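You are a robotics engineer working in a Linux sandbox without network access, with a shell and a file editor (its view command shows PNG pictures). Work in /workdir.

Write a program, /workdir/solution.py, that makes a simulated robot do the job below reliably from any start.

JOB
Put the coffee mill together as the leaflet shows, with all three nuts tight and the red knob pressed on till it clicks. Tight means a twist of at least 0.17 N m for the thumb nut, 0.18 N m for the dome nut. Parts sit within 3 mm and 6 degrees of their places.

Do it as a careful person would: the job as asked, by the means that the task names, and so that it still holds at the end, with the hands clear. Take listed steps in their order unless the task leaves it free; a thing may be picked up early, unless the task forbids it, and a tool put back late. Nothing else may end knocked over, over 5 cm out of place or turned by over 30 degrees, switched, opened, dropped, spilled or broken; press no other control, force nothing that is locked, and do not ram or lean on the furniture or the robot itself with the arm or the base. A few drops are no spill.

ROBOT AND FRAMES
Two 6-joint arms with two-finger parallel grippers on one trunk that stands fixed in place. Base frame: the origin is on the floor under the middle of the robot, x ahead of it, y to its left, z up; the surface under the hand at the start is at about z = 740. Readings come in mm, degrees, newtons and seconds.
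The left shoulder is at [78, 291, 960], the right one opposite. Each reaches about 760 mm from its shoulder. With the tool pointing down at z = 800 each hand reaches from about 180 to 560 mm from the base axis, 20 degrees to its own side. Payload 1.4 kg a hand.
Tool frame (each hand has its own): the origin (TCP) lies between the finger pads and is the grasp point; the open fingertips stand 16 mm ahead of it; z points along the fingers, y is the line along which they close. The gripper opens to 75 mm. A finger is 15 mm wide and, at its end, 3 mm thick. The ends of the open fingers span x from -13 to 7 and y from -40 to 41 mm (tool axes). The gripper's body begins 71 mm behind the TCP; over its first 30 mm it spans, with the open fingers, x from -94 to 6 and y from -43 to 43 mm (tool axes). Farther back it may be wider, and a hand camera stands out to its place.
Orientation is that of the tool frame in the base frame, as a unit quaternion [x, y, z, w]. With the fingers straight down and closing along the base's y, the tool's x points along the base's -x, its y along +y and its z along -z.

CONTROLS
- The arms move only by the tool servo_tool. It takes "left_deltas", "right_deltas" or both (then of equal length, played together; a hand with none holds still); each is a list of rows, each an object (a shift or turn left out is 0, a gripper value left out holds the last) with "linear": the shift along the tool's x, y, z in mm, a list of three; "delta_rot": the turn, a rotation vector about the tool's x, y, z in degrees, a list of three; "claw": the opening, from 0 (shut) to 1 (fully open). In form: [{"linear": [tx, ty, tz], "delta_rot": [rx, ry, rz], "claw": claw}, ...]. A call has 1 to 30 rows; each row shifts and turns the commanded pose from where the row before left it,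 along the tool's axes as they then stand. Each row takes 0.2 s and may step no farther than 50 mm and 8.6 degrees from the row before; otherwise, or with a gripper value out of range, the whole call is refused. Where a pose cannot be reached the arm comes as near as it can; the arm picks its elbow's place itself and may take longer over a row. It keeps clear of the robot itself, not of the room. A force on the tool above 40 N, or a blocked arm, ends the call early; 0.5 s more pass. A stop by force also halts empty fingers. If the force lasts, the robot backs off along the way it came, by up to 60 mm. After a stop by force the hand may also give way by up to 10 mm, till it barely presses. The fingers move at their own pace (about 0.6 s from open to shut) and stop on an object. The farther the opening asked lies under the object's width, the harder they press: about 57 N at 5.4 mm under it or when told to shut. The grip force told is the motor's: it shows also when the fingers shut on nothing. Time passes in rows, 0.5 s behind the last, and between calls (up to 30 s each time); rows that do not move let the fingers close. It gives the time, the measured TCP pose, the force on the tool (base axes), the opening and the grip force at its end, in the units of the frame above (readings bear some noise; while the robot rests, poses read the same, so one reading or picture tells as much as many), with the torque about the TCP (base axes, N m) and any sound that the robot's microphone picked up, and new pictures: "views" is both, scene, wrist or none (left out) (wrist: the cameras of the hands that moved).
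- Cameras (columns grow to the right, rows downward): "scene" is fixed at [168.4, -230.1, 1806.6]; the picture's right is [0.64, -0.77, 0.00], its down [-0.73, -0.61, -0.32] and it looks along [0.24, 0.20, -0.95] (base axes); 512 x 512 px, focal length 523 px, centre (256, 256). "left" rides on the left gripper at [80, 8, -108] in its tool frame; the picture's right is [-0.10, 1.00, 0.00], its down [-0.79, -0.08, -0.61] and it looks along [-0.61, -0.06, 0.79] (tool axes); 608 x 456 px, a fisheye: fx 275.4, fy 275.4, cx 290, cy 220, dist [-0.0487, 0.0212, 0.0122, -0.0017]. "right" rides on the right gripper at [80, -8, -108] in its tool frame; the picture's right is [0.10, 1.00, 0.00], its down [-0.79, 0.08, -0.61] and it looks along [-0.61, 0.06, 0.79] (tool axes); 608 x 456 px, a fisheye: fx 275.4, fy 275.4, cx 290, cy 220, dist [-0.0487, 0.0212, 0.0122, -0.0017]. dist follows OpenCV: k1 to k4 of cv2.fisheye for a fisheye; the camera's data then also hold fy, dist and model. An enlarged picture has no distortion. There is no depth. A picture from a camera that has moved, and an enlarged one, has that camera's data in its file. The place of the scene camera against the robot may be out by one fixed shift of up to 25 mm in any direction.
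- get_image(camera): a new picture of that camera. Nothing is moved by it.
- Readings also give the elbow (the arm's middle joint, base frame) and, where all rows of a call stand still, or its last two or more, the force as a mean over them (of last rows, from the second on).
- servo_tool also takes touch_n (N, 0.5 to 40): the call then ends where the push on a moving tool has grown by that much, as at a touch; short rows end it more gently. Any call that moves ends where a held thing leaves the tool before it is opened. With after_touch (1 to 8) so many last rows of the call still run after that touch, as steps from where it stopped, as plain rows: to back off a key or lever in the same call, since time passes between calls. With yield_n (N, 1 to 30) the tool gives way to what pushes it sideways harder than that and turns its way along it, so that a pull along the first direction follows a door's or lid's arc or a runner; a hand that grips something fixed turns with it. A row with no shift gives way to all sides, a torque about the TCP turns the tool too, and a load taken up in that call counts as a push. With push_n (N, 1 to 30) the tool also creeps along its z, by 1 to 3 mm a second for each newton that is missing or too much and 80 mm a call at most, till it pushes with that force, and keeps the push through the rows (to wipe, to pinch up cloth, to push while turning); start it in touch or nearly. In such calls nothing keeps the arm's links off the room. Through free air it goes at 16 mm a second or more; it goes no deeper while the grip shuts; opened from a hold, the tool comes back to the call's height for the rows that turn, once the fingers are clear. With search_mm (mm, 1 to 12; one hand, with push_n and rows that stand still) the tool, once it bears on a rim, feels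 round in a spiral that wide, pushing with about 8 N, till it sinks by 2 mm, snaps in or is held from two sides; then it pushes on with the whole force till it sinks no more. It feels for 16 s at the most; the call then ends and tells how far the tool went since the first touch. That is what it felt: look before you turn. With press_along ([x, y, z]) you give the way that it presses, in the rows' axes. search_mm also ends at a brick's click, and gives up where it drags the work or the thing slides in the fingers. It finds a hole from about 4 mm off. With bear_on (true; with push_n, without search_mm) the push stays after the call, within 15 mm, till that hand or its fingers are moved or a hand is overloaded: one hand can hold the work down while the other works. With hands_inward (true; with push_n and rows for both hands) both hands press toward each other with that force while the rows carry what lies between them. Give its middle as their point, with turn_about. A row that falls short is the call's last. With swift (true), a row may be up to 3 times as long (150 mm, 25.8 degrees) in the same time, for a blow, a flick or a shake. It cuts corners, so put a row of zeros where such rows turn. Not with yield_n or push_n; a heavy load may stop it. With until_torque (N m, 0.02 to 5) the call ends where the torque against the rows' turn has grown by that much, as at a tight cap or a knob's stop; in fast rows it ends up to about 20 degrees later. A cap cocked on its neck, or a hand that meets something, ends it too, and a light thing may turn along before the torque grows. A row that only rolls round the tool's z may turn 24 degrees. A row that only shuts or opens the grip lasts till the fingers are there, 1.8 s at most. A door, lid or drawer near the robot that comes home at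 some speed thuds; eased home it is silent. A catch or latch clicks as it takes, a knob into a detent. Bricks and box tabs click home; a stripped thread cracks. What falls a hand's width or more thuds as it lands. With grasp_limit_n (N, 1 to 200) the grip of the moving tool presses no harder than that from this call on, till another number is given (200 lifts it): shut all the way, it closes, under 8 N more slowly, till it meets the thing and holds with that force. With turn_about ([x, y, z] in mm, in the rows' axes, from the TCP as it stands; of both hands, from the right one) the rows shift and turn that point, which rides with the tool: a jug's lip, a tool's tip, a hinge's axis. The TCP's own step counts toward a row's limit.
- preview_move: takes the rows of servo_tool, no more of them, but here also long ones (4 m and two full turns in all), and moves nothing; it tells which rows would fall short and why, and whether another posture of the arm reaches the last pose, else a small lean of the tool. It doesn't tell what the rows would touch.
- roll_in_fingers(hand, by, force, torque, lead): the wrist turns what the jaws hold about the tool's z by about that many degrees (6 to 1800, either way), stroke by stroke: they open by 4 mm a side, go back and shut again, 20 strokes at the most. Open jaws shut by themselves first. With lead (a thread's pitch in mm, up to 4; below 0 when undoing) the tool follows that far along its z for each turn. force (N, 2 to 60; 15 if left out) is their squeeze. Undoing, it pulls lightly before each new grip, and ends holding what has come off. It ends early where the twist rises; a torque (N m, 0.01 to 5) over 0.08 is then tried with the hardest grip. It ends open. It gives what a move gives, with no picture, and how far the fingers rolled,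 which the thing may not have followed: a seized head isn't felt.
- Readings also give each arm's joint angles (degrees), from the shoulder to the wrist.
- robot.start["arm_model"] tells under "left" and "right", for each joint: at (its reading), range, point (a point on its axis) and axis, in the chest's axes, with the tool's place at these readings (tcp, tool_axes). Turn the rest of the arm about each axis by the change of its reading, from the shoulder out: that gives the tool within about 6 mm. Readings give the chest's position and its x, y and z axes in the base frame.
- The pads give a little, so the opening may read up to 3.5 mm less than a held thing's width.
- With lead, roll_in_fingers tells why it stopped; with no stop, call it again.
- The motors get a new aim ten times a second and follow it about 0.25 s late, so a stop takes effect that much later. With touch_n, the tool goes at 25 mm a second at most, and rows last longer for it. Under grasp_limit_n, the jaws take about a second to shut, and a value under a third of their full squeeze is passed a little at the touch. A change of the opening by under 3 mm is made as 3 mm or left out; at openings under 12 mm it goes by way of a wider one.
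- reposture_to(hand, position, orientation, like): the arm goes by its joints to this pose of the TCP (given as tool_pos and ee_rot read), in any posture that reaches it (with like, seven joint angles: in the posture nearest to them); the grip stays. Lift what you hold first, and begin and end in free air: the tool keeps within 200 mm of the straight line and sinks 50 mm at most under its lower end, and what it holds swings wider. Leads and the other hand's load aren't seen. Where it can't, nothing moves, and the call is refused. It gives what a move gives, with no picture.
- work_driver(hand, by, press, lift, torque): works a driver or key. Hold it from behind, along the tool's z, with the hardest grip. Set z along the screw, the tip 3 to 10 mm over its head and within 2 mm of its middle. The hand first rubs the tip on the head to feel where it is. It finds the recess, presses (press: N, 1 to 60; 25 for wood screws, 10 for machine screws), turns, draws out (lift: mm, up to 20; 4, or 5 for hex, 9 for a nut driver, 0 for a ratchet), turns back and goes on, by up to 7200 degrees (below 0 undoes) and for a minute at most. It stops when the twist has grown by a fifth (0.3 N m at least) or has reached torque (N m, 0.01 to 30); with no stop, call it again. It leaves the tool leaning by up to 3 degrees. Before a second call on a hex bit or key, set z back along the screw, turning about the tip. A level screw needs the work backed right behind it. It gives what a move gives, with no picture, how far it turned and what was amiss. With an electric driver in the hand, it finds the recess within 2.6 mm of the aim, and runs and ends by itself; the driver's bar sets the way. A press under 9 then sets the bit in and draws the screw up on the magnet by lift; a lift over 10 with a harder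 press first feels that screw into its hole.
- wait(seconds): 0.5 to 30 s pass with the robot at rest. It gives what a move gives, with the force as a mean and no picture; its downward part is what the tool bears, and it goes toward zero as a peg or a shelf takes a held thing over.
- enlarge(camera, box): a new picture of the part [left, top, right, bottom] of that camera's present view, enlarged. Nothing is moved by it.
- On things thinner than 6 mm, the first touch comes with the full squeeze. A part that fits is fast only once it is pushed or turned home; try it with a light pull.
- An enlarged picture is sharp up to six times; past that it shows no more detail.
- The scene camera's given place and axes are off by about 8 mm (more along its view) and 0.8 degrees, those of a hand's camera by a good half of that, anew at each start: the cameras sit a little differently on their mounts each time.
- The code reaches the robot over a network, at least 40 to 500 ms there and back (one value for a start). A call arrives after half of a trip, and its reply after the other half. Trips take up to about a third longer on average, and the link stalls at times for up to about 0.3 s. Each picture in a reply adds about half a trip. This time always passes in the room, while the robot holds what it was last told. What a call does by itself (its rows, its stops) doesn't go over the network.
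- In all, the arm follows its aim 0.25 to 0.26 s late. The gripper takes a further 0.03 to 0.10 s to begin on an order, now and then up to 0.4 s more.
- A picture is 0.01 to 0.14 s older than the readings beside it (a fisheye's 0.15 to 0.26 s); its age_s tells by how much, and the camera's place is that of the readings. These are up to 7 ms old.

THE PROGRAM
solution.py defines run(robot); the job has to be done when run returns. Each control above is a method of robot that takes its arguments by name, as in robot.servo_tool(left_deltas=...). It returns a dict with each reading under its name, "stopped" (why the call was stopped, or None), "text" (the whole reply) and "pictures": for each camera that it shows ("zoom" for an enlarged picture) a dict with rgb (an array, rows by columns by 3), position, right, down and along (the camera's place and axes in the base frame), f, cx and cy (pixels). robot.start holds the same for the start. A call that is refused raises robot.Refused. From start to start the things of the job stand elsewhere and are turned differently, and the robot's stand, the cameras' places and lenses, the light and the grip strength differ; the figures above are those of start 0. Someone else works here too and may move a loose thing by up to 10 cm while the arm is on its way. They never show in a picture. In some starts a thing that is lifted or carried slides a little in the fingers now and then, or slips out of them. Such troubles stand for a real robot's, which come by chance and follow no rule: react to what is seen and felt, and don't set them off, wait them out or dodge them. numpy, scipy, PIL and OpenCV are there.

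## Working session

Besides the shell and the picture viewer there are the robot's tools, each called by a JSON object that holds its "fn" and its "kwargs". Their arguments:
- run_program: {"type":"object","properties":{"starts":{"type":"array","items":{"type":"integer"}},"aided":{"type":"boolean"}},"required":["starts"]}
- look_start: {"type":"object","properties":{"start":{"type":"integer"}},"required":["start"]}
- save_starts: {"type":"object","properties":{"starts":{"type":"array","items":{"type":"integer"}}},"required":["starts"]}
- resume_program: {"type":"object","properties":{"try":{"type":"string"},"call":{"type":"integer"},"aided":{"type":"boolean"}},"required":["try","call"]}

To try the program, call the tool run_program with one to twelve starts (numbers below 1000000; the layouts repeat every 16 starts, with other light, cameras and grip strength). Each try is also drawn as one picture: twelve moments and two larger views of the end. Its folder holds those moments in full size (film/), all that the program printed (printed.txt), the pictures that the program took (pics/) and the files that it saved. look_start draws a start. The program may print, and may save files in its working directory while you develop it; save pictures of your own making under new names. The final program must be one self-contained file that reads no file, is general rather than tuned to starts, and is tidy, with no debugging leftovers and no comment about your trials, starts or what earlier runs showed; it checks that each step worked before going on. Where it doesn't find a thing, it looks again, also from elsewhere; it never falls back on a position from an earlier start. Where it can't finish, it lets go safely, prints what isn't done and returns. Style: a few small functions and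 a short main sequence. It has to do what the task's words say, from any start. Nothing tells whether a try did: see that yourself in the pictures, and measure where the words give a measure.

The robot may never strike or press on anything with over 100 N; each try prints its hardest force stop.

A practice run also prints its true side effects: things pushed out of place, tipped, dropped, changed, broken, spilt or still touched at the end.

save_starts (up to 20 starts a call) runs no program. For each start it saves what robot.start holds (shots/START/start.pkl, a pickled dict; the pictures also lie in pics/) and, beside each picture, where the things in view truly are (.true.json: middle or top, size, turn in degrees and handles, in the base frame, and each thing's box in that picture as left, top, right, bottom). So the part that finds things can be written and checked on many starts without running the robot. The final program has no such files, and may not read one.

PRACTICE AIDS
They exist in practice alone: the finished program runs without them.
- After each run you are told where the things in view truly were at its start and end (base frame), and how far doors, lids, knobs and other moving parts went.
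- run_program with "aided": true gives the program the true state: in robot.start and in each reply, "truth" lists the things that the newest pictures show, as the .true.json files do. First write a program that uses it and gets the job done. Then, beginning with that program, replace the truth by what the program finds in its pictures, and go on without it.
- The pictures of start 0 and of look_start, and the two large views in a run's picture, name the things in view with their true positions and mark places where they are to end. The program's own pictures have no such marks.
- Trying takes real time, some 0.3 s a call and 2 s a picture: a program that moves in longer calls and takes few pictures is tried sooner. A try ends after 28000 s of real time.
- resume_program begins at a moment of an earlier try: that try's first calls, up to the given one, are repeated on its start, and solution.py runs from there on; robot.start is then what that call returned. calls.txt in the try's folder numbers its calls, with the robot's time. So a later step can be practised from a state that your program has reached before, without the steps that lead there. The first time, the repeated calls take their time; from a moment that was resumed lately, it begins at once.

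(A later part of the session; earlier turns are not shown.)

```bash
cd /workdir; cat src/d_arm.py; cat src/i_handling.py
```

```text
# ---------------------------------------------------------------- one arm

# An arm's errors: joint offsets, give per N m, play, the place of its base and that of its camera.
USUAL_ERRORS = np.r_[np.zeros(6), 0, 0.055, 0.03, 0.28, 0.6, 0, 0.17, 0.06, 0.03, 0.03, 0.11, 0.07,
                     0, 0, -2, 0, -1.15, 0, np.zeros(6)]
ERROR_SPREAD = np.r_[0.8, 1, 1, 3.5, 2.5, 3, 0.001, 0.03, 0.06, 0.2, 0.3, 0.001, np.full(6, 0.035),
                     4, 4, 2, 0.35, 0.35, 0.1, 3, 3, 4, 0.35, 0.35, 0.35]
FRICTION = np.array([0.3, 1.15, 0.9, 0.85, 0.7, 0.6])
SUBSETS = [np.flatnonzero([n >> joint & 1 for joint in range(6)]) for n in range(1, 64)]
STIFFNESS = np.array([1.4, 1.4, 1.4, 0.165, 0.165, 0.165])
LAG = np.array([0, 0, 0, 0.45, 0.45, 0.45])  # by how many rows the wrist trails the other joints
OPEN, NO_LOAD = 75.0, (np.zeros(3), 0)


def camera_pose(picture):
    axes = np.array([picture["right"], picture["down"], picture["along"]]).T
    return frame(picture["position"], Rotation.from_matrix(axes).as_rotvec(degrees=True))


class Arm:
    """Moves a soft arm by its joints, against their friction, and tells where it truly is."""

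    def __init__(self, robot, side):
        self.robot, self.side, self.errors = robot, side, USUAL_ERRORS.copy()
        self.reply = robot.start
        self.joints = self.order = inverse(side, self.reading(robot.start))
        self.flank, self.drag = np.zeros(6), np.array([-FRICTION, FRICTION])
        self.width, self.load, self.busy = OPEN, NO_LOAD, False
        self.bound_for, self.haven, self.shunned, self.clicks = None, None, [], 0
        self.lens = robot.start["pictures"][side]
        self.mount = inv(self.reading(robot.start)) @ camera_pose(self.lens)
        self.fingers = inv(self.mount)

    def find_fingers(self, views):
        """Measures where the open fingers sit before the camera, in pictures with different backgrounds."""
        views = [View(self.lens, self.mount)] + [View(self.lens | {"rgb": view.rgb}, self.mount) for view in views]
        hand, holds = hand_shape(OPEN), within(5, 0.3)
        guesses = [frame(self.mount[:3, 2] * depth) for depth in range(-14, 15, 2)]
        poses = [seek(view, hand, guesses, 12, holds, tries=15, slack=0.7)[0] for view in views]
        pose, found = best(fit(views, hand, pose, holds) for pose in poses)
        log("fingers", self.side, found, pose[:3, 3], [round(norm(other[:3, 3] - pose[:3, 3]), 1) for other in poses])
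        if found < 0.6:
            raise Failed("the fingers are not to be seen")
        self.fingers = inv(self.mount) @ pose

    def reading(self, reply):
        rotation = Rotation.from_quat(reply[self.side + "_ee_rot"])
        return frame(reply[self.side + "_tool_pos"], rotation.as_rotvec(degrees=True))

    def camera(self, joints=None, flank=None, errors=None):
        joints, flank = self.joints if joints is None else joints, self.flank if flank is None else flank
        offset, give, play, base, mount = (self.errors if errors is None else errors).reshape(5, 6)
        true = joints + offset + give * own_weight(self.side, joints) - play * flank
        root = frame(shoulder(self.side))
        return root @ twist(base) @ inv(root) @ forward(self.side, true) @ self.mount @ twist(mount)

    def hand(self, joints=None, flank=None):
        return self.camera(joints, flank) @ self.fingers

    @property
    def pose(self):
        return self.hand()

    def body(self):
        return Thing("hand", self.pose, gripper(round(self.width)))

    def off_trunk(self, joints, width):
        """How much nearer to the trunk the robot would let the hand come."""
        return gap(apply(forward(self.side, joints), gripper(width).skin), TRUNK.solids) - 4

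    def solve(self, goal):
        """The joint readings at which the hand truly is at the goal."""
        aim = goal @ inv(self.hand()) @ forward(self.side, self.joints)
        for _ in range(3):
            joints = inverse(self.side, aim)
            if np.isnan(joints).any():
                break
            aim = aim @ inv(self.hand(joints, np.zeros(6))) @ goal
        return inverse(self.side, aim)

    def track(self, joints):
        play = USUAL_ERRORS[12:18]
        self.flank, self.joints = (self.flank + (joints - self.joints) / play).clip(-1, 1), joints

    def note(self, reply):
        self.track(inverse(self.side, self.reading(reply)))
        self.width, self.reply = reply[self.side + "_grip_width"], reply
        log("joints", self)

    def ask(self, control, **arguments):
        try:
            reply = getattr(self.robot, control)(**arguments)
        except self.robot.Refused as refusal:
            raise Failed(f"{control} was refused: {refusal}") from refusal
        self.clicks += any(sound in str(reply.get("heard")) for sound in ("click", "snap"))
        return reply

    def sag(self, joints):
        """How far the joints give under the load: a weight at a point of the hand."""
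        frames, (point, weight) = chain(self.side, joints), self.load
        return torques(frames, apply(frames[-1], point), [0, 0, -weight]) / STIFFNESS

    def send(self, orders, width=None, **options):
        """Plays commanded joint angles as rows, after setting the jaws to a width."""
        rows = [] if width is None else [{"claw": float(np.clip(width / OPEN, 0, 1))}]
        for order in (order - self.sag(order) for order in orders):
            first, whole = self.order, untwist(inv(forward(self.side, self.order)) @ forward(self.side, order))
            count = int(max(norm(whole[:3]) / 45, norm(whole[3:]) / (24 if options.get("swift") else 8))) + 1
            for k in range(1, count + 1):
                last, self.order = self.order, first + (order - first) * k / count
                step = untwist(inv(forward(self.side, last)) @ forward(self.side, self.order))
                rows.append({"linear": step[:3].tolist(), "delta_rot": step[3:].tolist()})
        for k in range(0, len(rows), 30):
            self.note(self.ask("servo_tool", **{self.side + "_deltas": rows[k:k + 30]}, **options))
            trouble = self.reply["stopped"] or any("out of reach" in key for key in self.reply) and "out of reach"
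            if trouble:
                self.order = self.joints
                self.resync()
                raise (Slipped if "left the tool" in trouble else Failed)(f"the {self.side} arm was held up: {trouble}")

    def follow(self, path, **options):
        """Leads the joints along a path, ahead of it by their friction and their lag."""
        orders, last, lead = [], self.joints, self.order + self.sag(self.joints) - self.joints
        if min(leeway(joints) for joints in path) < min(0, leeway(self.joints) - 1):
            raise Failed(f"the {self.side} arm can't reach there")
        for joints, following in zip(path, [*path[1:], path[-1]]):
            lead = (lead + 8 * (joints - last)).clip(*self.drag * 0.9)
            orders.append(joints + lead + LAG * (following - last) / 2)
            last = joints
        self.send(orders + [last + lead, last + lead, last + self.drag.mean(0)], **options)

    def short_of(self, goal):
        """The widest angle that a joint before the roll has to turn for the hand to be at the goal."""
        return np.nan_to_num(abs(self.solve(goal) - self.joints)[:5].max())

    def straight(self, goal, step=12):
        """The joint path of a straight line."""
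        start = self.hand()
        way = untwist(inv(start) @ goal)
        count = int(max(norm(way[:3]) / step, norm(way[3:]) / 5, self.short_of(goal) / 2.2)) + 1
        return [self.solve(between(start, goal, k / count)) for k in range(1, count + 1)]

    def way(self, pose, point, weights):
        """The weighted shift of a point of the hand and its turn, from here to a pose, in the room's axes."""
        now = self.pose
        return np.r_[apply(pose, point) - apply(now, point), untwist(pose @ inv(now))[3:]] * weights

    def nudge(self, goal, point, weights):
        """One pulse toward the goal, by the few joints that help most."""
        rates = slopes(lambda joints: self.way(self.hand(joints), point, weights), self.joints)
        wanted = self.way(goal, point, weights)
        options = []
        for subset in SUBSETS:
            step = np.zeros(6)
            step[subset] = np.linalg.lstsq(rates[:, subset], wanted, rcond=None)[0]
            scatter = (0.09 * FRICTION ** 0.5 * (step != 0) + 0.15 * abs(step)) * norm(rates, axis=0)
            options.append((norm(wanted - rates @ step) ** 2 + norm(scatter) ** 2, tuple(step)))
        step, before = np.array(min(options)[1]), self.joints
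        way_of, up = np.sign(step), (step > 0).astype(int)
        step += (way_of - self.flank) * abs(way_of) * self.errors[12:18]
        rest = self.drag.mean(0)
        pulse = before + step + np.where(way_of, 1.1 * self.drag[up, range(6)], rest)
        self.send([pulse, pulse, before + step + rest])
        short = (before + step - self.joints) * abs(way_of)
        stuck = way_of * (abs(self.joints - before) < 0.05)
        self.drag[up, range(6)] += (0.4 * short + 0.03 * stuck).clip(-0.2, 0.2)
        self.drag = self.drag.clip([-2.2 * FRICTION, 0.2 * FRICTION], [-0.2 * FRICTION, 2.2 * FRICTION])

    def settle(self, goal, tolerance, point=(0, 0, 0), weights=(1, 1, 1, 0.5, 0.5, 0.5)):
        """Nudges the hand till this point of it is where the goal has it."""
        if self.short_of(goal) > 1.5:
            self.move(goal)
        if self.short_of(goal) > 4:
            raise Failed(f"the {self.side} hand has caught on something")
        for _ in range(8):
            if norm(self.way(goal, point, weights)) < tolerance:
                break
            self.nudge(goal, point, weights)

    def move(self, goal, tolerance=None):
        self.follow(self.straight(goal))
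        if tolerance:
            self.settle(goal, tolerance)

    def relax(self):
        """Stops pushing."""
        self.send([self.joints + self.drag.mean(0)])

    def jaws(self, width):
        self.send([], width)

    def resync(self):
        """Makes the robot's commanded pose the present one, as rows add up small errors."""
        pose = forward(self.side, self.joints)
        with suppress(Failed):
            self.note(self.ask("reposture_to", hand=self.side, position=pose[:3, 3].tolist(),
                               orientation=Rotation.from_matrix(pose[:3, :3]).as_quat().tolist(),
                               like=self.reply[self.side + "_joint angles"]))
            self.order = inverse(self.side, pose)

    def look(self, place=None, radius=0):
        """A picture from the hand's camera: all of it, or enlarged to so many mm round a place."""
        camera = self.camera()
        if place is None:
            picture = self.ask("get_image", camera=self.side)["pictures"][self.side]
        else:
            middle = View(self.lens, camera).project(np.array(place, float)).clip(50, (558, 406))
            half = np.clip(self.lens["f"] * np.arctan2(radius, norm(place - camera[:3, 3])), 50, 170)
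            box = np.r_[middle - half, middle + half].clip(0, (608, 456, 608, 456))
            picture = self.ask("enlarge", camera=self.side, box=[int(edge) for edge in box])["pictures"]["zoom"]
        view = View(picture, camera, hand_shape(round(self.width)).placed(self.pose))
        view.arm, view.joints, view.flank = self, self.joints, self.flank
        return view


def swing(start, goal, step=4.0):
    """The joint path that turns all joints evenly."""
    count = int(abs(goal - start).max() / step) + 1
    return [start + (goal - start) * k / count for k in range(1, count + 1)]
# ---------------------------------------------------------------- taking hold and letting go

ROUND, ALONG, ACROSS = range(0, 360, 15), (0, 180), (90, 270)
# kind: where it is pinched, how far the fingertips go past that, its width there, the hand's headings on it
GRIPS = {
    "case": [((0, y, 96), 4, 45, ALONG) for y in (-44.3, 44.3)] + [((x, 0, 96), 4, 45, ACROSS) for x in (-44.3, 44.3)],
    "drawer": [((x, -3.8, 38), 8, 8, ALONG) for x in (-20, 20)] + [((x, 48, 31), 8, 5, ACROSS) for x in (-40.6, 40.6)]
    + [((0, 103, 31), 8, 5, ALONG)],
    "spindle": [((0, 0, 63), 5, 10, ROUND), ((0, 0, 46), 6, 10, ()), ((0, 0, 80), 4, 10, ())],
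    "ring burr": [((0, 0, 18), 3.5, 42, ROUND)],
    "hopper": [((0, 0, 40), 7, 66, ROUND)], "thumb nut": [((0, 0, 8.7), 4.7, 24, ROUND)],
    "bush": [((0, 0, 19), 6, 21, ROUND)], "lid": [((0, 0, 9.5), 4, 30, ROUND)],
    "collar": [((0, 0, 4.5), 3, 34, ROUND)],
    "crank": [((0, 0, 6), 4, 22, (0, 160, 180, 200))] + [((x, 0, 4), 3, 12, ALONG) for x in (30, 58)]
    + [((82, 0, 18), 7, 6, range(0, 360, 30))],
    "dome nut": [((0, 0, 5), 3.5, 26, ROUND)], "knob": [((0, 0, 27), 9, 27, ROUND)],
}
WEIGHTS = {"case": 8.5, "drawer": 1.0, "hopper": 0.7, "spindle": 0.5, "crank": 0.4}
TILTS = (0, 8, 16, 24, 32, 40, 48, -8, -16, -24, -32)
TIPPING_TILTS = (-36, -30, -24, 42, 48, 54)
SPARE, SPINDLE_TIP, EASY = 14, 192, 0.35


class Lost(Failed):
    """A part is not where it should be."""

    def __init__(self, part, why):
        super().__init__(f"the {part.kind} {why}")
        part.astray = True


def pinching(place, yaw, tilt):
    """The tool pose whose fingertips reach down to a place."""
    forward_by = np.clip(tilt / 10, -3.5, 3.5)
    corner = (6.5 - abs(forward_by)) * abs(np.sin(np.radians(tilt)))
    return above(pointing(place, yaw, tilt) @ shift(-forward_by, 0, -16), corner)


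def upright(pose):
    return lean(pose) < 20


def slant(hand):
    """How far the fingers are from pointing down."""
    return 180 - lean(hand)


def hover(part):
    """The way up from a part to where the fingers are clear of it and of the spindle."""
    on_spindle = part.mounted() and norm(part.local[:2, 3]) < 20
    height = 70 if part.kind == "spindle" else max(40, (SPINDLE_TIP + 12 - part.local[2, 3]) * on_spindle)
    return np.array([0, 0, height])


def opening_for(kind, width):
    """How wide the fingers are on their way to a part; the spindle topples at a touch."""
    return min(OPEN, width + SPARE * (2.2 if kind == "spindle" else 1))


class Grip:
    """A hand's pose on a part."""

    def __init__(self, arm, pose, width, kind=None):
        self.arm, self.pose, self.width, self.opening = arm, pose, width, opening_for(kind, width)

    def ease(self, bench, pose, way, but):
        """How well the open hand gets to the part at a pose, coming along a way; at 0 it can't."""
        hands = [frame(way * share) @ pose @ self.pose for share in (0, 0.4, 1)]
        if any(leeway(inverse(self.arm.side, above(hand, -15))) < -10 for hand in hands[::2]):
            return 0
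        skin = gripper(self.opening).skin
        height = apply(hands[0], skin)[:, 2] - MAT - np.where(skin[:, 2] < -20, 6, -4)
        if height.min() < 0:
            return 0
        postures = [self.arm.solve(hand) for hand in hands[::2]]
        spare = min(map(leeway, postures)) - 2
        if spare < 0:
            return 0
        room = min([bench.room(apply(hand, skin), but) for hand in hands]
                   + [self.arm.off_trunk(joints, self.opening) for joints in postures]) - 2
        failures = sum(norm(untwist(inv(shunned) @ hands[-1])) < 25 for shunned in self.arm.shunned)
        margin = np.clip(min(spare / 12, room / 6, height.min() / 4), 0, 1)
        return margin ** 0.5 * (1 - slant(hands[0]) / 100) / (1 + failures)

    def sight(self, bench, pose, way, but):
        """Less than 1 if something would stand between the camera and the part, on the way or at the end."""
        hand = pose @ self.pose
        eye = apply(hand, self.arm.mount[:3, 3])
        clear = [bench.room(np.linspace(eye + back, hand[:3, 3], 14)[2:-2], but) > 0 for back in (way, 0)]
        return np.where(clear, 1, (0.4, 0.6)).prod()


def grips(bench, part, pose, tilts=TILTS):
    """The grips that a part's own shape leaves free when it lies at a pose."""
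    floor = apply(pose, part.shape.skin)[:, 2].min() + 1.5
    for site, depth, width, yaws in GRIPS[part.kind]:
        place = apply(pose, site) - (0, 0, depth)
        place[2] = max(place[2], floor)
        along, yaws = (pose[:3, 0], yaws) if abs(pose[2, 2]) > 0.7 else (pose[:3, 2], ALONG)
        skin = gripper(opening_for(part.kind, width)).skin
        for yaw, tilt in product(yaws, tilts):
            hand = inv(pose) @ pinching(place, heading(along) + yaw, tilt)
            if part.kind == "case" or gap(apply(hand, skin[skin[:, 2] > -60]), part.shape.solids) > 1:
                yield from (Grip(arm, hand, width, part.kind) for arm in bench.arms)


def rated(bench, part, pose, candidates):
    """The grips that serve at a pose, the easiest first."""
    setting = (bench, pose, hover(part), [part, *bench.carried(part)])
    pairs = [(ease * grip.sight(*setting), grip) for grip in candidates if (ease := grip.ease(*setting)) > 0]
    return sorted(pairs, key=lambda pair: -pair[0])


def choose(bench, part, pairs, goals, way, least=0):
    """The best of the rated grips that also serves at one of the goals, and that goal."""
    def worth(grip, goal):
        roll = wrap(heading((goal @ grip.pose)[:3, 1]) - 90 - bearing(grip.arm, goal[:3, 3]))
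        return grip.ease(bench, goal, way, [part, *bench.carried(part)]) * (1 - abs(roll) / 2000)

    plan = None
    for ease, grip in pairs if goals else ():
        if ease > least:
            there, goal = max(((worth(grip, goal), goal) for goal in goals), key=lambda option: option[0])
            if there > least:
                least, plan = 1.05 * min(ease, there), (grip, goal)
    return plan


def free_places(bench, part, toward):
    """Places on the mat with room for a part, those handy for the arms and near a point first."""
    taken = footprint([thing.skin() for thing in bench.things if thing not in (part, bench.trunk)]) | bench.reserved
    room = depth_of(~taken & bench.inside(0) & (GRID[..., 0] > bench.trunk.pose[0, 3] + 170)) - LOOKS[part.kind][0]
    reach = np.minimum(*(norm(GRID[..., :2] - shoulder(side)[:2], axis=2) for side in SIDES))
    cost = (0.2 * norm(GRID[..., :2] - toward[:2], axis=2) + 2 * (45 - room).clip(0) + 1.5 * (reach - 400).clip(0)
            + 1.5 * (270 - reach).clip(0) + (250 - GRID[..., 0]).clip(0) + 999 * (room < 12))
    for _ in range(16):
        place = GRID.reshape(-1, 3)[cost.argmin()] - (0, 0, 3)
        cost[norm(GRID - place, axis=2) < 35] = np.inf
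        yield place


def placings(bench, part, stance, place):
    """The poses with this stance over a place in which a part touches nothing."""
    stance = frame(-apply(stance, part.centre)) @ stance
    stance = shift(z=-apply(stance, part.shape.skin)[:, 2].min()) @ stance
    poses = [frame(place, (0, 0, yaw)) @ stance for yaw in range(0, 360, 20)]
    clouds = (apply(pose, part.shape.skin) for pose in poses)
    return [pose for pose, points in zip(poses, clouds)
            if bench.room(points, [part]) > 12 and not bench.reserved[cells(points)].any()]


def level(pose):
    """The pose with its small lean taken out."""
    return frame(pose[:3, 3], (0, 0, heading(pose[:3, 0]))) if upright(pose) else pose


def at_rest(part, pose):
    """The pose into which a part settles on the mat from this one."""
    tip = min(np.abs(LOOKS[part.kind][2]) - lean(pose), key=abs)
    pose = about(apply(pose, part.centre), unit(np.cross((0, 0, 1), pose[:3, 2])) * tip) @ pose
    return above(pose, MAT - apply(pose, part.shape.skin)[:, 2].min())


def shiftings(bench, part, toward, least=0):
    """Plans to set a part down elsewhere, as it lies."""
    if part.carrier in bench.arms:
        pairs = [(1, Grip(part.carrier, inv(part.local), round(part.carrier.width), part.kind))]
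    else:
        pairs = rated(bench, part, part.pose, grips(bench, part, part.pose))
    for place in free_places(bench, part, toward) if pairs else ():
        goals = placings(bench, part, at_rest(part, part.pose), place)
        while plan := choose(bench, part, pairs, goals, hover(part), least):
            yield plan
            goals = [goal for goal in goals if norm(untwist(inv(goal) @ plan[1])[3:]) > 30
                     and (part.kind in PERIODS or not upright(goal))]


def shifting(bench, part):
    """A plan to set a part down on free ground nearby."""
    return next(shiftings(bench, part, part.middle()), None)


def righting(bench, part, pose):
    """A plan to tip a part from a pose toward upright: from upside down onto its side, from there onto its foot."""
    wanted = 0 if lean(pose) < 135 else 90
    pairs = rated(bench, part, pose, grips(bench, part, pose, TIPPING_TILTS))
    for place, short, (ease, grip) in product(islice(free_places(bench, part, pose[:3, 3]), 3), (0, 9, 18), pairs[:8]):
        tipped = (frame(turn=(pose @ grip.pose)[:3, 1] * way * (lean(pose) - wanted - short)) @ pose for way in (1, -1))
        for stance in (stance for stance in tipped if abs(lean(stance) - wanted) < 20):
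            if plan := choose(bench, part, [(ease, grip)], placings(bench, part, stance, place), hover(part), 0.1):
                return plan


def see_mill(bench, view, but=None):
    """Takes the mill to be where this picture shows it."""
    parts = [part for part in bench.fitted("spindle", "hopper") if part is not but][-1:]
    mill, others = Shape().add(CASE), bench.solids([bench.case, *parts])
    for part in parts:
        mill.add(part.shape, part.local)
    pose, found = refit(view, mill, bench.case.pose, within(4, (0.7, 0.7, 3)), 10, others)
    if found < 0.6:
        pose, found = best([(pose, found), see_case(view, bench.case.pose, others, mill)])
    log("refit", Thing("mill", bench.case.pose, mill), view, pose, found, others)
    if found < 0.45:
        raise Lost(bench.case, "is not where it was")
    bench.case.put(pose)


def see_held(bench, view, part):
    """Measures how a part sits in the fingers, where it may have slid or turned; tells whether it was seen."""
    arm, others = part.carrier, bench.solids([part])
    if arm.width < 3:
        raise Lost(part, "has left the fingers")
    pose, found = refit(view, part.shape, part.pose, within(2, (1.5, 1.5, 3)), 8, others)
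    if found < 0.8:
        slips = [arm.pose @ frame((0, 0, z), (0, pitch, roll)) @ part.local
                 for z, pitch, roll in product((-3, 0, 3, 6, 10), range(-24, 25, 8), (-10, 0, 10))]
        slipped, score = seek(view, part.shape, slips, 10, within(3, 3), others, 6, 1.2)
        log("slipped", part, view, slipped, score, others)
        if score > found + 0.08:
            pose, found = slipped, score
    log("refit", part, view, pose, found, others)
    if found > 0.4:
        part.seen_at(pose)
    return found > 0.4


def locate(bench, arm, part, reach):
    """Looks at a part before the fingers and notes where it lies."""
    if part.mounted():
        return part.seat.see(arm.look(part.middle(), part.reach + 60), 3)
    view = arm.look(part.middle(), part.reach + reach + 8)
    if part is bench.case:
        return see_mill(bench, view)
    others, height = bench.solids([part, *bench.named("kerb"), *bench.named("leaflet")]), 1.5 + slant(arm.pose) / 16
    pose, found = fit_lying(view, part.shape, part.pose, reach, others, height)
    if found < 0.8:
        pose, found = best([(pose, found), refit(view, part.shape, part.pose, lying(part.pose, height), reach, others)])
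    if part.kind == "ring burr":
        spins = (pose @ turn(z=yaw) for yaw in range(-90, 90, 6))
        fits = [fit([view], part.shape, spin, lying(spin, height), 1, others) for spin in spins]
        pose, found = best([(pose, found + 0.04), *fits])
    log("locate", part, view, pose, found, others)
    if found + likeness(view, part.kind, pose, others) / 3 > 0.48:
        part.seen_at(pose)
    elif likeness(view, part.kind, part.pose, others) > -1:
        raise Lost(part, "is not where it was")


def approach(bench, part, grip):
    """Brings the open fingers round a part."""
    arm, clear = grip.arm, hover(part)[2]

    def hand(height):
        return above(part.pose @ grip.pose, height)

    arm.jaws(grip.opening)
    bench.travel(arm, hand(clear))
    arm.resync()
    locate(bench, arm, part, 12)
    arm.move(hand(clear), 2.5)
    arm.move(hand(3), 6)
    locate(bench, arm, part, 5)
    arm.settle(hand(0), 1.2)


def take(bench, part, grip):
    """Takes hold of a part."""
    arm = grip.arm
    approach(bench, part, grip)
    arm.jaws(0)
    log("shut", part.kind, arm.width, untwist(inv(part.pose @ grip.pose) @ arm.pose))
    if not grip.width - 6 < arm.width < grip.width + 3:
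        arm.jaws(grip.opening)
        raise Lost(part, "was missed by the fingers")
    part.put(part.pose, arm)
    arm.load = (apply(part.local, part.centre), WEIGHTS.get(part.kind, 0))


def pick_up(bench, part, grip):
    arm, height = grip.arm, hover(part)[2] if part.mounted() else 20
    take(bench, part, grip)
    arm.move(above(arm.pose, height))
    see_held(bench, arm.look(part.middle(), part.reach + 15), part)


def let_go(arm, part, way, carrier=None):
    pose, arm.load = part.pose, NO_LOAD
    arm.relax()
    arm.jaws(opening_for(part.kind, arm.width))
    part.put(pose, carrier)
    arm.move(frame(way) @ arm.pose)


def set_down(bench, part, goal):
    """Stands a held part on the mat."""
    arm, part.seat = part.carrier, None
    bench.travel(arm, above(goal @ inv(part.local), 25))
    see_held(bench, arm.look(part.middle(), part.reach + 15), part)
    arm.move(above(goal @ inv(part.local), 4))
    arm.settle(above(goal @ inv(part.local), 4), 1.5, part.local[:3, 3], (0.3, 0.3, 0.7, 1, 1, 0.1))
    arm.move(above(goal @ inv(part.local), -2))
    let_go(arm, part, hover(part))
    part.put(at_rest(part, goal))
    locate(bench, arm, part, 20)


def make_room(bench, part):
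    """Moves the nearest neighbour of a part that no grip serves for."""
    for neighbour in sorted(bench.loose(), key=lambda thing: norm(thing.middle() - part.middle())):
        if neighbour is not part and neighbour.gap(part.skin()) < 40:
            if plan := shifting(bench, neighbour):
                return carry(bench, neighbour, plan)


def carry(bench, part, plan):
    """Picks a part up, unless it is held, and sets it down as planned."""
    if plan is None:
        if part.carrier is None:
            make_room(bench, part)
            raise Lost(part, "lies where no grip serves")
        raise Failed(f"there is no place to set the {part.kind} down")
    grip, goal = plan
    log("carry", part.kind, grip.arm.side, slant(part.pose @ grip.pose), slant(goal @ grip.pose), goal[:3, 3], lean(goal))
    if part.carrier is not grip.arm:
        pick_up(bench, part, grip)
    set_down(bench, part, goal)


def fetch(bench, part, goals, way, usable):
    """Picks a part up by a grip that serves at one of the goals, shifting or righting it first if need be."""
    def onward(pose, least):
        tilts = TILTS if upright(pose) else TIPPING_TILTS
        pairs = rated(bench, part, pose, filter(usable, grips(bench, part, pose, tilts)))
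        return choose(bench, part, pairs, goals, way, least) or not upright(pose) and righting(bench, part, pose)

    def next_move(least):
        detours = islice(shiftings(bench, part, goals[0][:3, 3], least), 24)
        return onward(part.pose, least) or next((plan for plan in detours if onward(plan[1], least)), None)

    for count in range(5):
        plan = count == 0 and next_move(EASY) or next_move(0) or next(shiftings(bench, part, goals[0][:3, 3]), None)
        if plan and any(plan[1] is goal for goal in goals):
            log("fetch", part.kind, plan[0].arm.side, slant(part.pose @ plan[0].pose))
            pick_up(bench, part, plan[0])
            return plan[1]
        carry(bench, part, plan)
    raise Failed(f"the {part.kind} can't be got hold of the right way")
```

```bash
cd /workdir/dev; cat ins.py | head -40; python ins.py 038 040 | tail -40
```

```text
import re,glob,sys,collections,numpy as np
arr=lambda s: np.array([float(x) for x in s.split()])
ENT={'drawer':[105.6],'spindle':[11],'ring burr':[10],'hopper':[60,12],'bush':[58.5,8.5],'lid':[14],'collar':[31],'crank':[20],'knob':[17.4]}
stat=collections.defaultdict(list); nuts=[]
for run in sorted(g for r in sys.argv[1:] for g in glob.glob(f'/workdir/runs/{r}_start*')):
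    kind=None; cur=None; lows=[]; lastmiss=None
    for l in open(run+'/log.txt'):
        m=re.match(r'\[\d+\] fetch (.*) (left|right)',l)
        if m: kind=m[1]; att=collections.Counter()
        m=re.match(r'\[(\d+)\] miss \[(.*)\]',l)
        if m: lastmiss=arr(m[2]); cur=None; lows=[]
        m=re.match(r'\[(\d+)\] lower (\S+) \[(.*)\]',l)
        if m:
            h=float(m[2]); v=arr(m[3]); lows.append(v)
            for e in ENT.get(kind,[]):
                d=16 if kind=='drawer' else 7
                if abs(h-(e-d))<.01:
                    if cur is None: att[e]+=1; cur=[run[-7:],att[e],0,False,lastmiss,v]; stat[(kind,e)].append(cur)
                    cur[2]+=1; cur[3]=v[2]<e-d/2
        m=re.match(r'\[(\d+)\] started \[(.*)\]',l)
        if m: nuts.append([kind,run[-7:],m[1],lastmiss,lows,arr(m[2]),None])
        m=re.match(r'\[(\d+)\] nut .*found (\S+).*\[([^\]]*)\]$',l.strip())
        if m and nuts and nuts[-1][-1] is None: nuts[-1][-1]=(m[2],arr(m[3])[2])
for k,v in stat.items(): print(k,' '.join(f"{'|' if c[1]==1 else ''}{c[2]-1 if c[3] else 'X'}" for c in v))
np.set_printoptions(precision=1,suppress=True)
for n in sorted(nuts,key=lambda n:(n[0],n[5][2])): print(n[0][:5],n[1][-2:],n[2],'aim',n[3][:3],'low',len(n[4]),n[4][0][:3],n[4][-1][:3],'st',n[5][:3],n[6] and f'{n[6][0]} {n[6][1]:.1f}')
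thumb 63 643 aim [-0.5 -0.  12. ] low 1 [ 0.5 -0.4  4.9] [ 0.5 -0.4  4.9] st [-0.5  1.6  4.3] 0.92 3.9
thumb 47 547 aim [ 0.  -0.4 13. ] low 1 [-0.1 -0.5  4.8] [-0.1 -0.5  4.8] st [-1.2  1.8  4.4] 0.90 4.1
thumb 43 405 aim [-0.1  0.2 12.3] low 3 [ 1.9 -0.3  9. ] [0.5 0.4 5.3] st [0.8 0.2 4.4] 0.95 4.5
thumb 37 375 aim [-0.1 -0.2 12.1] low 1 [0.9 0.1 4.6] [0.9 0.1 4.6] st [1.  1.4 4.5] 0.87 5.8
thumb 33 591 aim [ 0.2  0.2 12. ] low 1 [ 0.1 -0.6  4.8] [ 0.1 -0.6  4.8] st [0.3 0.6 4.5] 0.94 4.7
thumb 40 616 aim [-0.3  0.1 10.3] low 1 [-0.7  0.3  5.3] [-0.7  0.3  5.3] st [1.4 1.3 4.5] 0.90 4.1
thumb 52 360 aim [-0.1  0.  10.9] low 1 [ 0.  -0.2  5.1] [ 0.  -0.2  5.1] st [-1.8 -1.6  4.6] 0.90 4.6
thumb 57 574 aim [ 0.3 -0.8 12.6] low 1 [-0.6 -0.1  4.6] [-0.6 -0.1  4.6] st [ 1.9 -3.6  4.6] 0.92 4.6
thumb 44 451 aim [ 0.2  0.5 11.6] low 1 [-0.5 -0.8  4.8] [-0.5 -0.8  4.8] st [2.4 0.6 4.7] 0.93 4.4
thumb 52 514 aim [ 0.1  0.2 12.3] low 1 [-0.3 -0.6  4.8] [-0.3 -0.6  4.8] st [1.9 0.9 4.7] 0.90 4.4
thumb 45 377 aim [-0.3  0.3 12.5] low 1 [ 0.1 -0.   5.1] [ 0.1 -0.   5.1] st [1.9 0.6 4.7] 0.92 4.7
thumb 42 315 aim [ 0.3  0.2 12.6] low 1 [ 0.3 -0.2  5.1] [ 0.3 -0.2  5.1] st [-1.5  1.3  4.8] 0.94 4.6
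thumb 34 330 aim [-0.3 -0.  12.4] low 1 [-1.2 -0.6  5.5] [-1.2 -0.6  5.5] st [1.7 1.4 4.8] 0.90 4.8
thumb 39 435 aim [ 0.1 -0.1 13.2] low 1 [-0.   0.1  6. ] [-0.   0.1  6. ] st [-1.   0.3  4.9] 0.90 5.3
thumb 60 446 aim [-0.2  0.4 10.6] low 1 [-0.4 -0.6  5.6] [-0.4 -0.6  5.6] st [0.6 3.8 4.9] 0.90 4.9
thumb 62 327 aim [-0.1 -0.  13.9] low 1 [0.  1.4 5.8] [0.  1.4 5.8] st [-0.2  1.6  4.9] 0.89 5.4
thumb 47 385 aim [-0.7  0.1 12.3] low 1 [-0.3  0.2  5.6] [-0.3  0.2  5.6] st [ 0.6 -0.6  4.9] 0.88 5.4
thumb 51 370 aim [ 0.1  0.1 11.5] low 2 [-2.6 -1.2  9.1] [-1.6  0.4  5.3] st [ 0.9 -0.3  4.9] 0.91 5.1
thumb 49 360 aim [-0.1  0.3 11.5] low 1 [ 0.3 -0.1  5.6] [ 0.3 -0.1  5.6] st [0.4 1.6 4.9] 0.91 5.4
thumb 37 470 aim [ 0.3 -0.  12.2] low 1 [ 0.7 -1.4  5.5] [ 0.7 -1.4  5.5] st [ 1.8 -0.2  5. ] 0.90 3.5
thumb 39 328 aim [-0.1 -0.1 12.7] low 1 [-0.3 -0.1  5.1] [-0.3 -0.1  5.1] st [-1.1  2.3  5. ] 0.92 4.4
thumb 57 437 aim [ 0.3 -0.6 11.5] low 1 [-0.3  0.   4.7] [-0.3  0.   4.7] st [1.7 0.1 5. ] 0.89 5.0
thumb 41 414 aim [ 0.5 -0.2 12.6] low 1 [ 0.9 -0.5  5.4] [ 0.9 -0.5  5.4] st [ 2.5 -0.9  5. ] 0.89 5.1
thumb 32 501 aim [ 0.5  0.  13.4] low 1 [-0.3 -0.4  5.4] [-0.3 -0.4  5.4] st [ 1.5 -0.2  5. ] 0.85 5.5
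thumb 54 428 aim [-0.   0.2 11.2] low 1 [ 0.3 -0.6  5.1] [ 0.3 -0.6  5.1] st [0.3 1.6 5. ] 0.87 5.3
thumb 53 381 aim [ 0.  -0.1 12.8] low 4 [2.7 0.7 8.8] [ 1.8 -0.1  8.9] st [1.1 1.7 5. ] 0.90 5.3
thumb 45 503 aim [-0.1  0.6 13.9] low 1 [-0.2 -0.1  5.6] [-0.2 -0.1  5.6] st [0.3 0.5 5.1] 0.87 5.2
thumb 60 542 aim [ 0.  -0.1 12.9] low 1 [-0.9  0.6  5.7] [-0.9  0.6  5.7] st [ 1.  -1.6  5.2] 0.92 5.2
thumb 53 516 aim [ 0.1 -0.4 12.7] low 1 [-0.  -0.4  5.6] [-0.  -0.4  5.6] st [1.2 0.8 5.3] 0.94 5.3
thumb 58 356 aim [-0.1 -0.1 12.2] low 3 [1.5 1.9 9.7] [0.5 0.4 6.9] st [-1.5  1.1  5.3] 0.93 4.6
thumb 33 466 aim [ 0.2 -0.4 13.2] low 4 [ 3.1 -1.3  9.4] [ 2.7 -1.   8.9] st [0.5 1.5 5.3] 0.94 5.2
thumb 48 525 aim [ 0.2 -0.1 13.1] low 1 [ 0.5 -0.3  6. ] [ 0.5 -0.3  6. ] st [-0.3  1.8  5.3] 0.96 5.7
thumb 43 609 aim [ 1.4  2.8 12.5] low 1 [0.1 1.7 6.2] [0.1 1.7 6.2] st [-0.1 -0.3  5.4] 0.87 5.5
thumb 44 551 aim [-0.4 -0.  12.1] low 4 [-3.9  0.4  9.3] [-3.3  0.9  9.3] st [ 1.  -1.3  5.5] 0.87 4.9
thumb 41 522 aim [-0.3 -0.5 11.6] low 1 [-0.5 -1.4  5.6] [-0.5 -1.4  5.6] st [0.9 0.6 5.5] 0.95 4.6
thumb 63 409 aim [-0.9  0.3 12.8] low 1 [ 0.4 -0.5  6.2] [ 0.4 -0.5  6.2] st [-0.3 -0.9  5.7] 0.87 5.2
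thumb 54 582 aim [ 0.1 -0.4 12.5] low 4 [1.5 0.9 7.8] [0.6 1.1 7.3] st [ 1.  -2.5  7. ] 0.31 1.9
thumb 47 542 aim [-0.1 -0.1 12.8] low 4 [2.7 0.5 9.1] [2.6 1.4 9. ] st [0.4 0.7 8.6] None
thumb 33 456 aim [-0.5 -0.1 12.8] low 4 [2.8 0.8 9.7] [2.3 0.7 9.3] st [2.9 0.5 9.4] None
thumb 53 507 aim [ 0.3  0.1 13.1] low 4 [ 0.9 -2.8  9.7] [ 1.1 -2.8  9.1] st [-2.1  1.3  9.5] None
```

```bash
cd /workdir/dev; python ins.py 038 040 | head -32 | cut -c1-170; cat ed.py; cat mock.py | head -120
```

```text
('drawer', 105.6) |0 |0 |0 |0 |0 |0 |0 |0 |0 |0 |0 |0 |0 |0 |0 |0 |0 |0 |0 |0 |0 |0 |0 |0
('spindle', 11) |0 |0 |0 |0 |0 |0 |1 |0 |0 |0 |0 |0 |0 |0 |0 |0 |0 |0 |0 |0 |0 |0 |0 |0
('ring burr', 10) |2 |X X X |0 |0 |0 |0 |0 |0 |0 |0 |X X X |0 |0 |X 0 |0 |0 |X 0 |0 |0 |2 |1 |0 |1 |X 0 |0 |0
('hopper', 60) |0 |0 |0 |0 |0 |0 |0 |0 |0 |0 |0 |0 |0 |0 |0 |0 |0 |0 |0 |0 |0 |0 |0 |0
('hopper', 12) |0 |X X 3 |0 |0 |0 |0 |X 0 |0 |0 |2 |0 |0 |X 0 |0 |0 |0 |0 |0 |0 |0 |0 |X 0 |0 |0
('bush', 58.5) |0 |0 |0 |0 |0 |0 |0 |0 |0 |0 |0 |0 |0 |0 |0 |0 |0 |0 |0 |0 |0 |0 |3
('bush', 8.5) |0 |0 |0 |0 |0 |0 |0 |0 |0 |0 |0 |0 |0 |0 |0 |0 |1 |0 |0 |0 |0 |0 |0
('lid', 14) |X 0 |X X X |0 |0 |0 |3 |0 |X X 0 |0 |0 |X X X |2 |0 |0 |0 |0 |X X X |X X 0 |0 |0 |0 |0 |0 |X X X |X X X |X X X |X X X |2 |0 |0
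('collar', 31) |0 |0 |0 |0 |0 |0 |0 |0 |0 |0 |0 |0 |0 |0 |0 |0 |0 |0 |0 |0 |0 |0 |0
('crank', 20) |0 |0 |X X 3 |0 |0 |0 |0 |0 |0 |0 |0 |0 |0 |0 |0 |2 |0 |0 |0 |0 |X X X |0 |0 |0 |0
('knob', 17.4) |0 |0 |0 |0 |0 |1 |0 |0 |0 |0 |0 |0 |0 |0 |X X X |X X X |X X X |X X X |X X X |0 |0 |X X X |X X X |0 |1 |0 |X X X |0 |0 |X X 0 |0
dome  44 920 aim [-0.4  0.3 11. ] low 1 [0.3 0.6 5.8] [0.3 0.6 5.8] st [ 0.5 -0.7  4.7] 0.89 4.7
dome  34 789 aim [-0.   0.2 11.4] low 1 [-0.5  0.3  6.3] [-0.5  0.3  6.3] st [-2.3  0.9  5. ] 0.91 5.2
dome  33 915 aim [-0.5 -0.1 10.9] low 4 [-0.3 -1.6  8.6] [ 0.1 -1.3  8.4] st [0.6 0.4 5.3] 0.88 5.1
dome  39 768 aim [ 0.7  0.3 10.2] low 3 [-0.8 -1.6  8.1] [-0.8 -0.8  7. ] st [ 0.6 -0.3  5.3] 0.86 4.8
dome  53 837 aim [-0.1  0.5 10.7] low 1 [ 0.4 -0.1  5.8] [ 0.4 -0.1  5.8] st [-0.2 -1.1  5.3] 0.74 8.3
dome  49 861 aim [ 0.7 -0.8 12.1] low 1 [-0.2  0.7  6.4] [-0.2  0.7  6.4] st [-0.4  0.   5.3] 0.92 5.5
dome  32 904 aim [-0.2 -0.5 10.9] low 4 [-2.3 -0.8  8. ] [-2.1 -0.3  7.8] st [-0.8  0.2  5.4] 0.78 6.2
dome  43 947 aim [ 0.1 -0.1 11.4] low 1 [0.4 0.2 6.1] [0.4 0.2 6.1] st [-0.4  1.7  5.4] 0.91 5.5
dome  37 828 aim [ 0.1 -0.1 11.7] low 1 [-0.6  0.4  6.2] [-0.6  0.4  6.2] st [-0.5  0.   5.4] 0.91 6.0
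dome  57 903 aim [ 0.3  0.1 11.4] low 1 [ 0.3 -0.9  6.3] [ 0.3 -0.9  6.3] st [-1.  -0.5  5.5] 0.92 6.7
dome  60 1276 aim [-0.4 -0.2 11.8] low 1 [0.5 1.7 7. ] [0.5 1.7 7. ] st [ 1.1 -1.6  5.5] 0.94 5.7
dome  42 794 aim [-0.3  0.7 12.7] low 2 [-0.4  0.8  9.1] [-0.3  0.6  6.4] st [ 0.1 -1.5  5.7] 0.88 5.0
dome  48 830 aim [ 0.3 -0.4 11.5] low 2 [ 0.7 -1.4  8.2] [0.3 0.5 6.5] st [ 1.  -1.1  5.7] 0.91 6.0
dome  58 904 aim [-0.4 -0.8 11.5] low 4 [-2.2 -0.   8.9] [-3.9  0.2  8.5] st [ 0.2 -1.1  5.7] 0.89 5.2
dome  63 1020 aim [ 1.8 -0.5 12. ] low 2 [ 2.5 -1.7  8.4] [ 1.8 -1.3  7.1] st [ 0.3 -0.1  5.7] 0.89 6.0
dome  45 777 aim [ 0.4  0.  12.4] low 1 [-0.1 -1.   6.7] [-0.1 -1.   6.7] st [ 2.6 -0.   5.8] 0.91 5.4
dome  56 948 aim [-0.2  0.1 11.1] low 1 [-0.1 -0.1  7.1] [-0.1 -0.1  7.1] st [0.4 1.2 5.8] 0.92 5.8
dome  51 1006 aim [-0.  -0.1 11.5] low 1 [0.3 0.3 6.6] [0.3 0.3 6.6] st [-0.6  0.5  5.8] 0.93 5.4
dome  40 881 aim [ 0.  -0.7 11.2] low 1 [ 0.2 -0.3  7. ] [ 0.2 -0.3  7. ] st [0.7 0.8 5.9] 0.91 5.7
dome  47 871 aim [-0.5  0.2 11. ] low 1 [-0.9 -0.1  6.9] [-0.9 -0.1  6.9] st [2.  1.2 5.9] 0.91 5.2
dome  62 918 aim [-0.8  0.1 12. ] low 2 [-1.4  0.   7.2] [-1.4 -0.   6.9] st [0.7 1.  6.2] 0.90 6.6
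def edit(p,*pairs):
    p='/workdir/src/'+p; s=open(p).read()
    for a,b in pairs:
        assert s.count(a)==1,(p,a,s.count(a))
        s=s.replace(a,b)
    open(p,'w').write(s)
"""kinematic mock: checks the planning logic on the saved layouts"""
import os; os.environ['OMP_NUM_THREADS']=os.environ['OPENBLAS_NUM_THREADS']='1'
from dev import *
import dev, lay
class Mock:
    class Refused(Exception): pass
    def __init__(s,S):
        s.start=load(f'/workdir/shots/{S}/start.pkl'); s.r=dict(s.start); s.r['text']=''; s.r['stopped']=None; s.t=0; s.expect=0; s.b=None; s.hits=set()
        s.T={k:frame(s.start[k+'_tool_pos'],Rotation.from_quat(s.start[k+'_ee_rot']).as_rotvec(degrees=True)) for k in SIDES}
    def reply(s):
        for k in SIDES:
            T=s.T[k]; a=[a for a in s.b.arms if a.side==k][0]; q=inverse(k,T); T=forward(k,q+a.sag(q+a.sag(q+a.sag(q)))) if a.load[1] else T
            s.r[k+'_tool_pos']=T[:3,3]; s.r[k+'_ee_rot']=Rotation.from_matrix(T[:3,:3]).as_quat(); s.r[k+'_ft_torque']=[0,0,.4]
        return dict(s.r)
    def reposture_to(s,**k): s.t+=1.5; return s.reply()
    def servo_tool(s,**k):
        s.t+=.7
        for side in SIDES:
            a=[a for a in s.b.arms if a.side==side][0]
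            for row in k.get(side+'_deltas',[]):
                s.t+=.2
                if 'claw' in row: s.r[side+'_grip_width']=max(row['claw']*75,s.expect if row['claw']*75<s.expect else 0)
                if 'linear' in row:
                    s.T[side]=s.T[side]@frame(row['linear'],row['delta_rot']); q=inverse(side,s.T[side])
                    if leeway(q)<0: s.hits.add(('LIMIT',side))
                    elif CHECK:
                        q=q+a.sag(q+a.sag(q+a.sag(q))); H=a.hand(q); load=s.b.carried(a); P=apply(H,gripper(round(s.r[side+'_grip_width'])).skin)
                        for t in s.b.things:
                            if t in load: continue
                            g=t.gap(P)
                            if g<-1.5 and not(t.kind=='crank' and s.r[side+'_grip_width']<31 and norm(apply(inv(t.pose),H[:3,3])[:2])>50) and not(t.kind in('thumb nut','dome nut','drawer') and t.carrier) and not(t is s.b.case and s.r[side+'_grip_width']>40 and abs(apply(inv(t.pose),H[:3,3])[2]-110)<15): s.hits.add(('hand',t.kind,round(g)))
                            for l in load:
                                if t.carrier is None and t is not s.b.case and t.gap(apply(H@l.local,l.shape.skin))<0: s.hits.add((l.kind,t.kind))
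        return s.reply()
CHECK=len(sys.argv)>2
def layout(S,arms,robot):
    ts=lay.things(S); back={v:k for k,v in NAMES.items()}
    t=[t for t in ts if t['name']=='mill case'][0]; b=Bench(arms,true_pose('case',t)); robot.b=b
    LY=frame((0,0,12.9),(0,78,0))@shift(z=-20)
    for t in ts:
        k=back.get(t['name'])
        if k=='knob': b.things.append(Thing(k,resting(k,(*t['centre'][:2],MAT),t['yaw']+90,78)))
        elif k and k!='case': b.things.append(Thing(k,true_pose(k,t)))
        elif t['name']=='spindle rest': b.things.append(Thing('block',true_pose('b',t)))
    if not b.named('block'): b.things.append(Thing('block',on_mat(535,-128)))
    bx,by=b.named('block')[0].pose[:2,3]; mid=by+150; fx=bx+65
    b.things.append(Thing('leaflet',on_mat(fx,mid+54*(S==2)),Shape().solid([(x,y,z) for x,z in((0,0),(-4,8),(130,268),(195,0)) for y in(-215,215)])))
    b.bounds=np.array([[max(158,fx-400),mid-325],[fx+195,mid+325]])
    b.things.append(Thing('kerb',on_mat(0,mid+325+165),Shape().block((100,800),(-150,150),(0,50))))
    return b
def go(S):
    mill.FRICTION=np.full(6,.01)
    robot=Mock(S); Arm.find_fingers=lambda s:None
    arms=[Arm(robot,s) for s in SIDES]; b=layout(S,arms,robot)
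    def look(s,*a): robot.t+=.5
    Arm.look=look
    for n in('locate','see_mill','see_spindle','see_square','see_crank','find_case'): setattr(mill,n,lambda *a:True)
    mill.see_held=lambda *a:1
    def see(s,view,span,*a):
        s.part.put(s.part.pose,s.base if s.part.kind=='knob' else b.case)
        if s.part.kind=='crank': s.part.put(drooping(s.pose(0,yaw=s.miss()[5]))[2],b.case)
    Seat.see=see
    def see_nut(s):
        s.nut.put(s.seat.pose(s.height),b.case)
        if s.nut.kind=='dome nut' and s.height<1: c=b.named('crank')[0]; c.local=frame((0,0,172),(0,0,heading(c.local[:3,0])))
    Screwing.see_nut=see_nut
    def take_(bench,part,grip): robot.expect=0; grip.arm.jaws(grip.opening); robot.expect=grip.width; take(bench,part,grip)
    mill.take=take_
    if not hasattr(Fitting,'hand0'):
        Fitting.hand0=Fitting.hand; Fitting.hand=lambda s,h,*a,**k: s.hand0(max(h,0),*a,**k)
    out=[]
    def lg(tag,*a):
        if tag=='stand': out.append(f'STAND{np.round(a[0]).astype(int)}{a[1]:.0f}{"=" if a[2] else ""}{a[3]}')
        if tag=='carry': out.append(f'carry:{a[0]}/{a[1][0]}{a[2]:.0f}>{a[3]:.0f}@{np.round(a[4][:2]).astype(int)}')
        if tag=='fetch': out.append(f'{a[0][:5]}/{a[1][0]}{a[2]:.0f}')
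        if tag=='skim': out.append(f'skim/{a[0][0]}{a[2]:.0f}x{a[1]}')
        if tag=='push': out.append(f'push/{a[0][0]}{a[1]:.0f}^{a[2]:.0f}')
        if tag=='press': b.arms[0].clicks=b.arms[1].clicks=1
        if tag=='steadying': out.append(f'hold{a[0][0]:.2f}')
        if tag=='forked': out.append(f'fork{a[0]:.0f}^{a[1][4]:.0f}')
        if tag=='crank' and abs(a[1])>5: out.append(f'crank{a[1]:.0f}')
        if tag=='ends': out.append(f'<{a[0][0]-a[0][1]}>')
        if tag=='route' and a[1]>0: out.append(f'route{a[1]}!{a[2]:.2f}')
    mill.log=lg; t0=time.process_time()
    for a in arms: a.follow(swing(a.joints,lookout(a)))
    for kind,step in (mill.STEPS+((None,None),))[:int(os.environ.get('N',99))]:
        if kind and not [p for p in b.loose() if p.kind==kind]: out.append('no '+kind); continue
        try: assemble(b,kind,step) if kind else last_touches(b)
        except Failed as e: out.append('!!'+str(e)+str([f.name for f in traceback.extract_tb(e.__traceback__)][1:])); break
        if robot.hits: out.append('HIT'+str(sorted(robot.hits))); robot.hits=set()
    print(S,' '.join(out),f'| sim {robot.t:.0f} cpu {time.process_time()-t0:.0f}',flush=True)
if __name__=='__main__':
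    for S in eval(sys.argv[1]): go(S)Exception ignored on flushing sys.stdout:
BrokenPipeError: [Errno 32] Broken pipe
```

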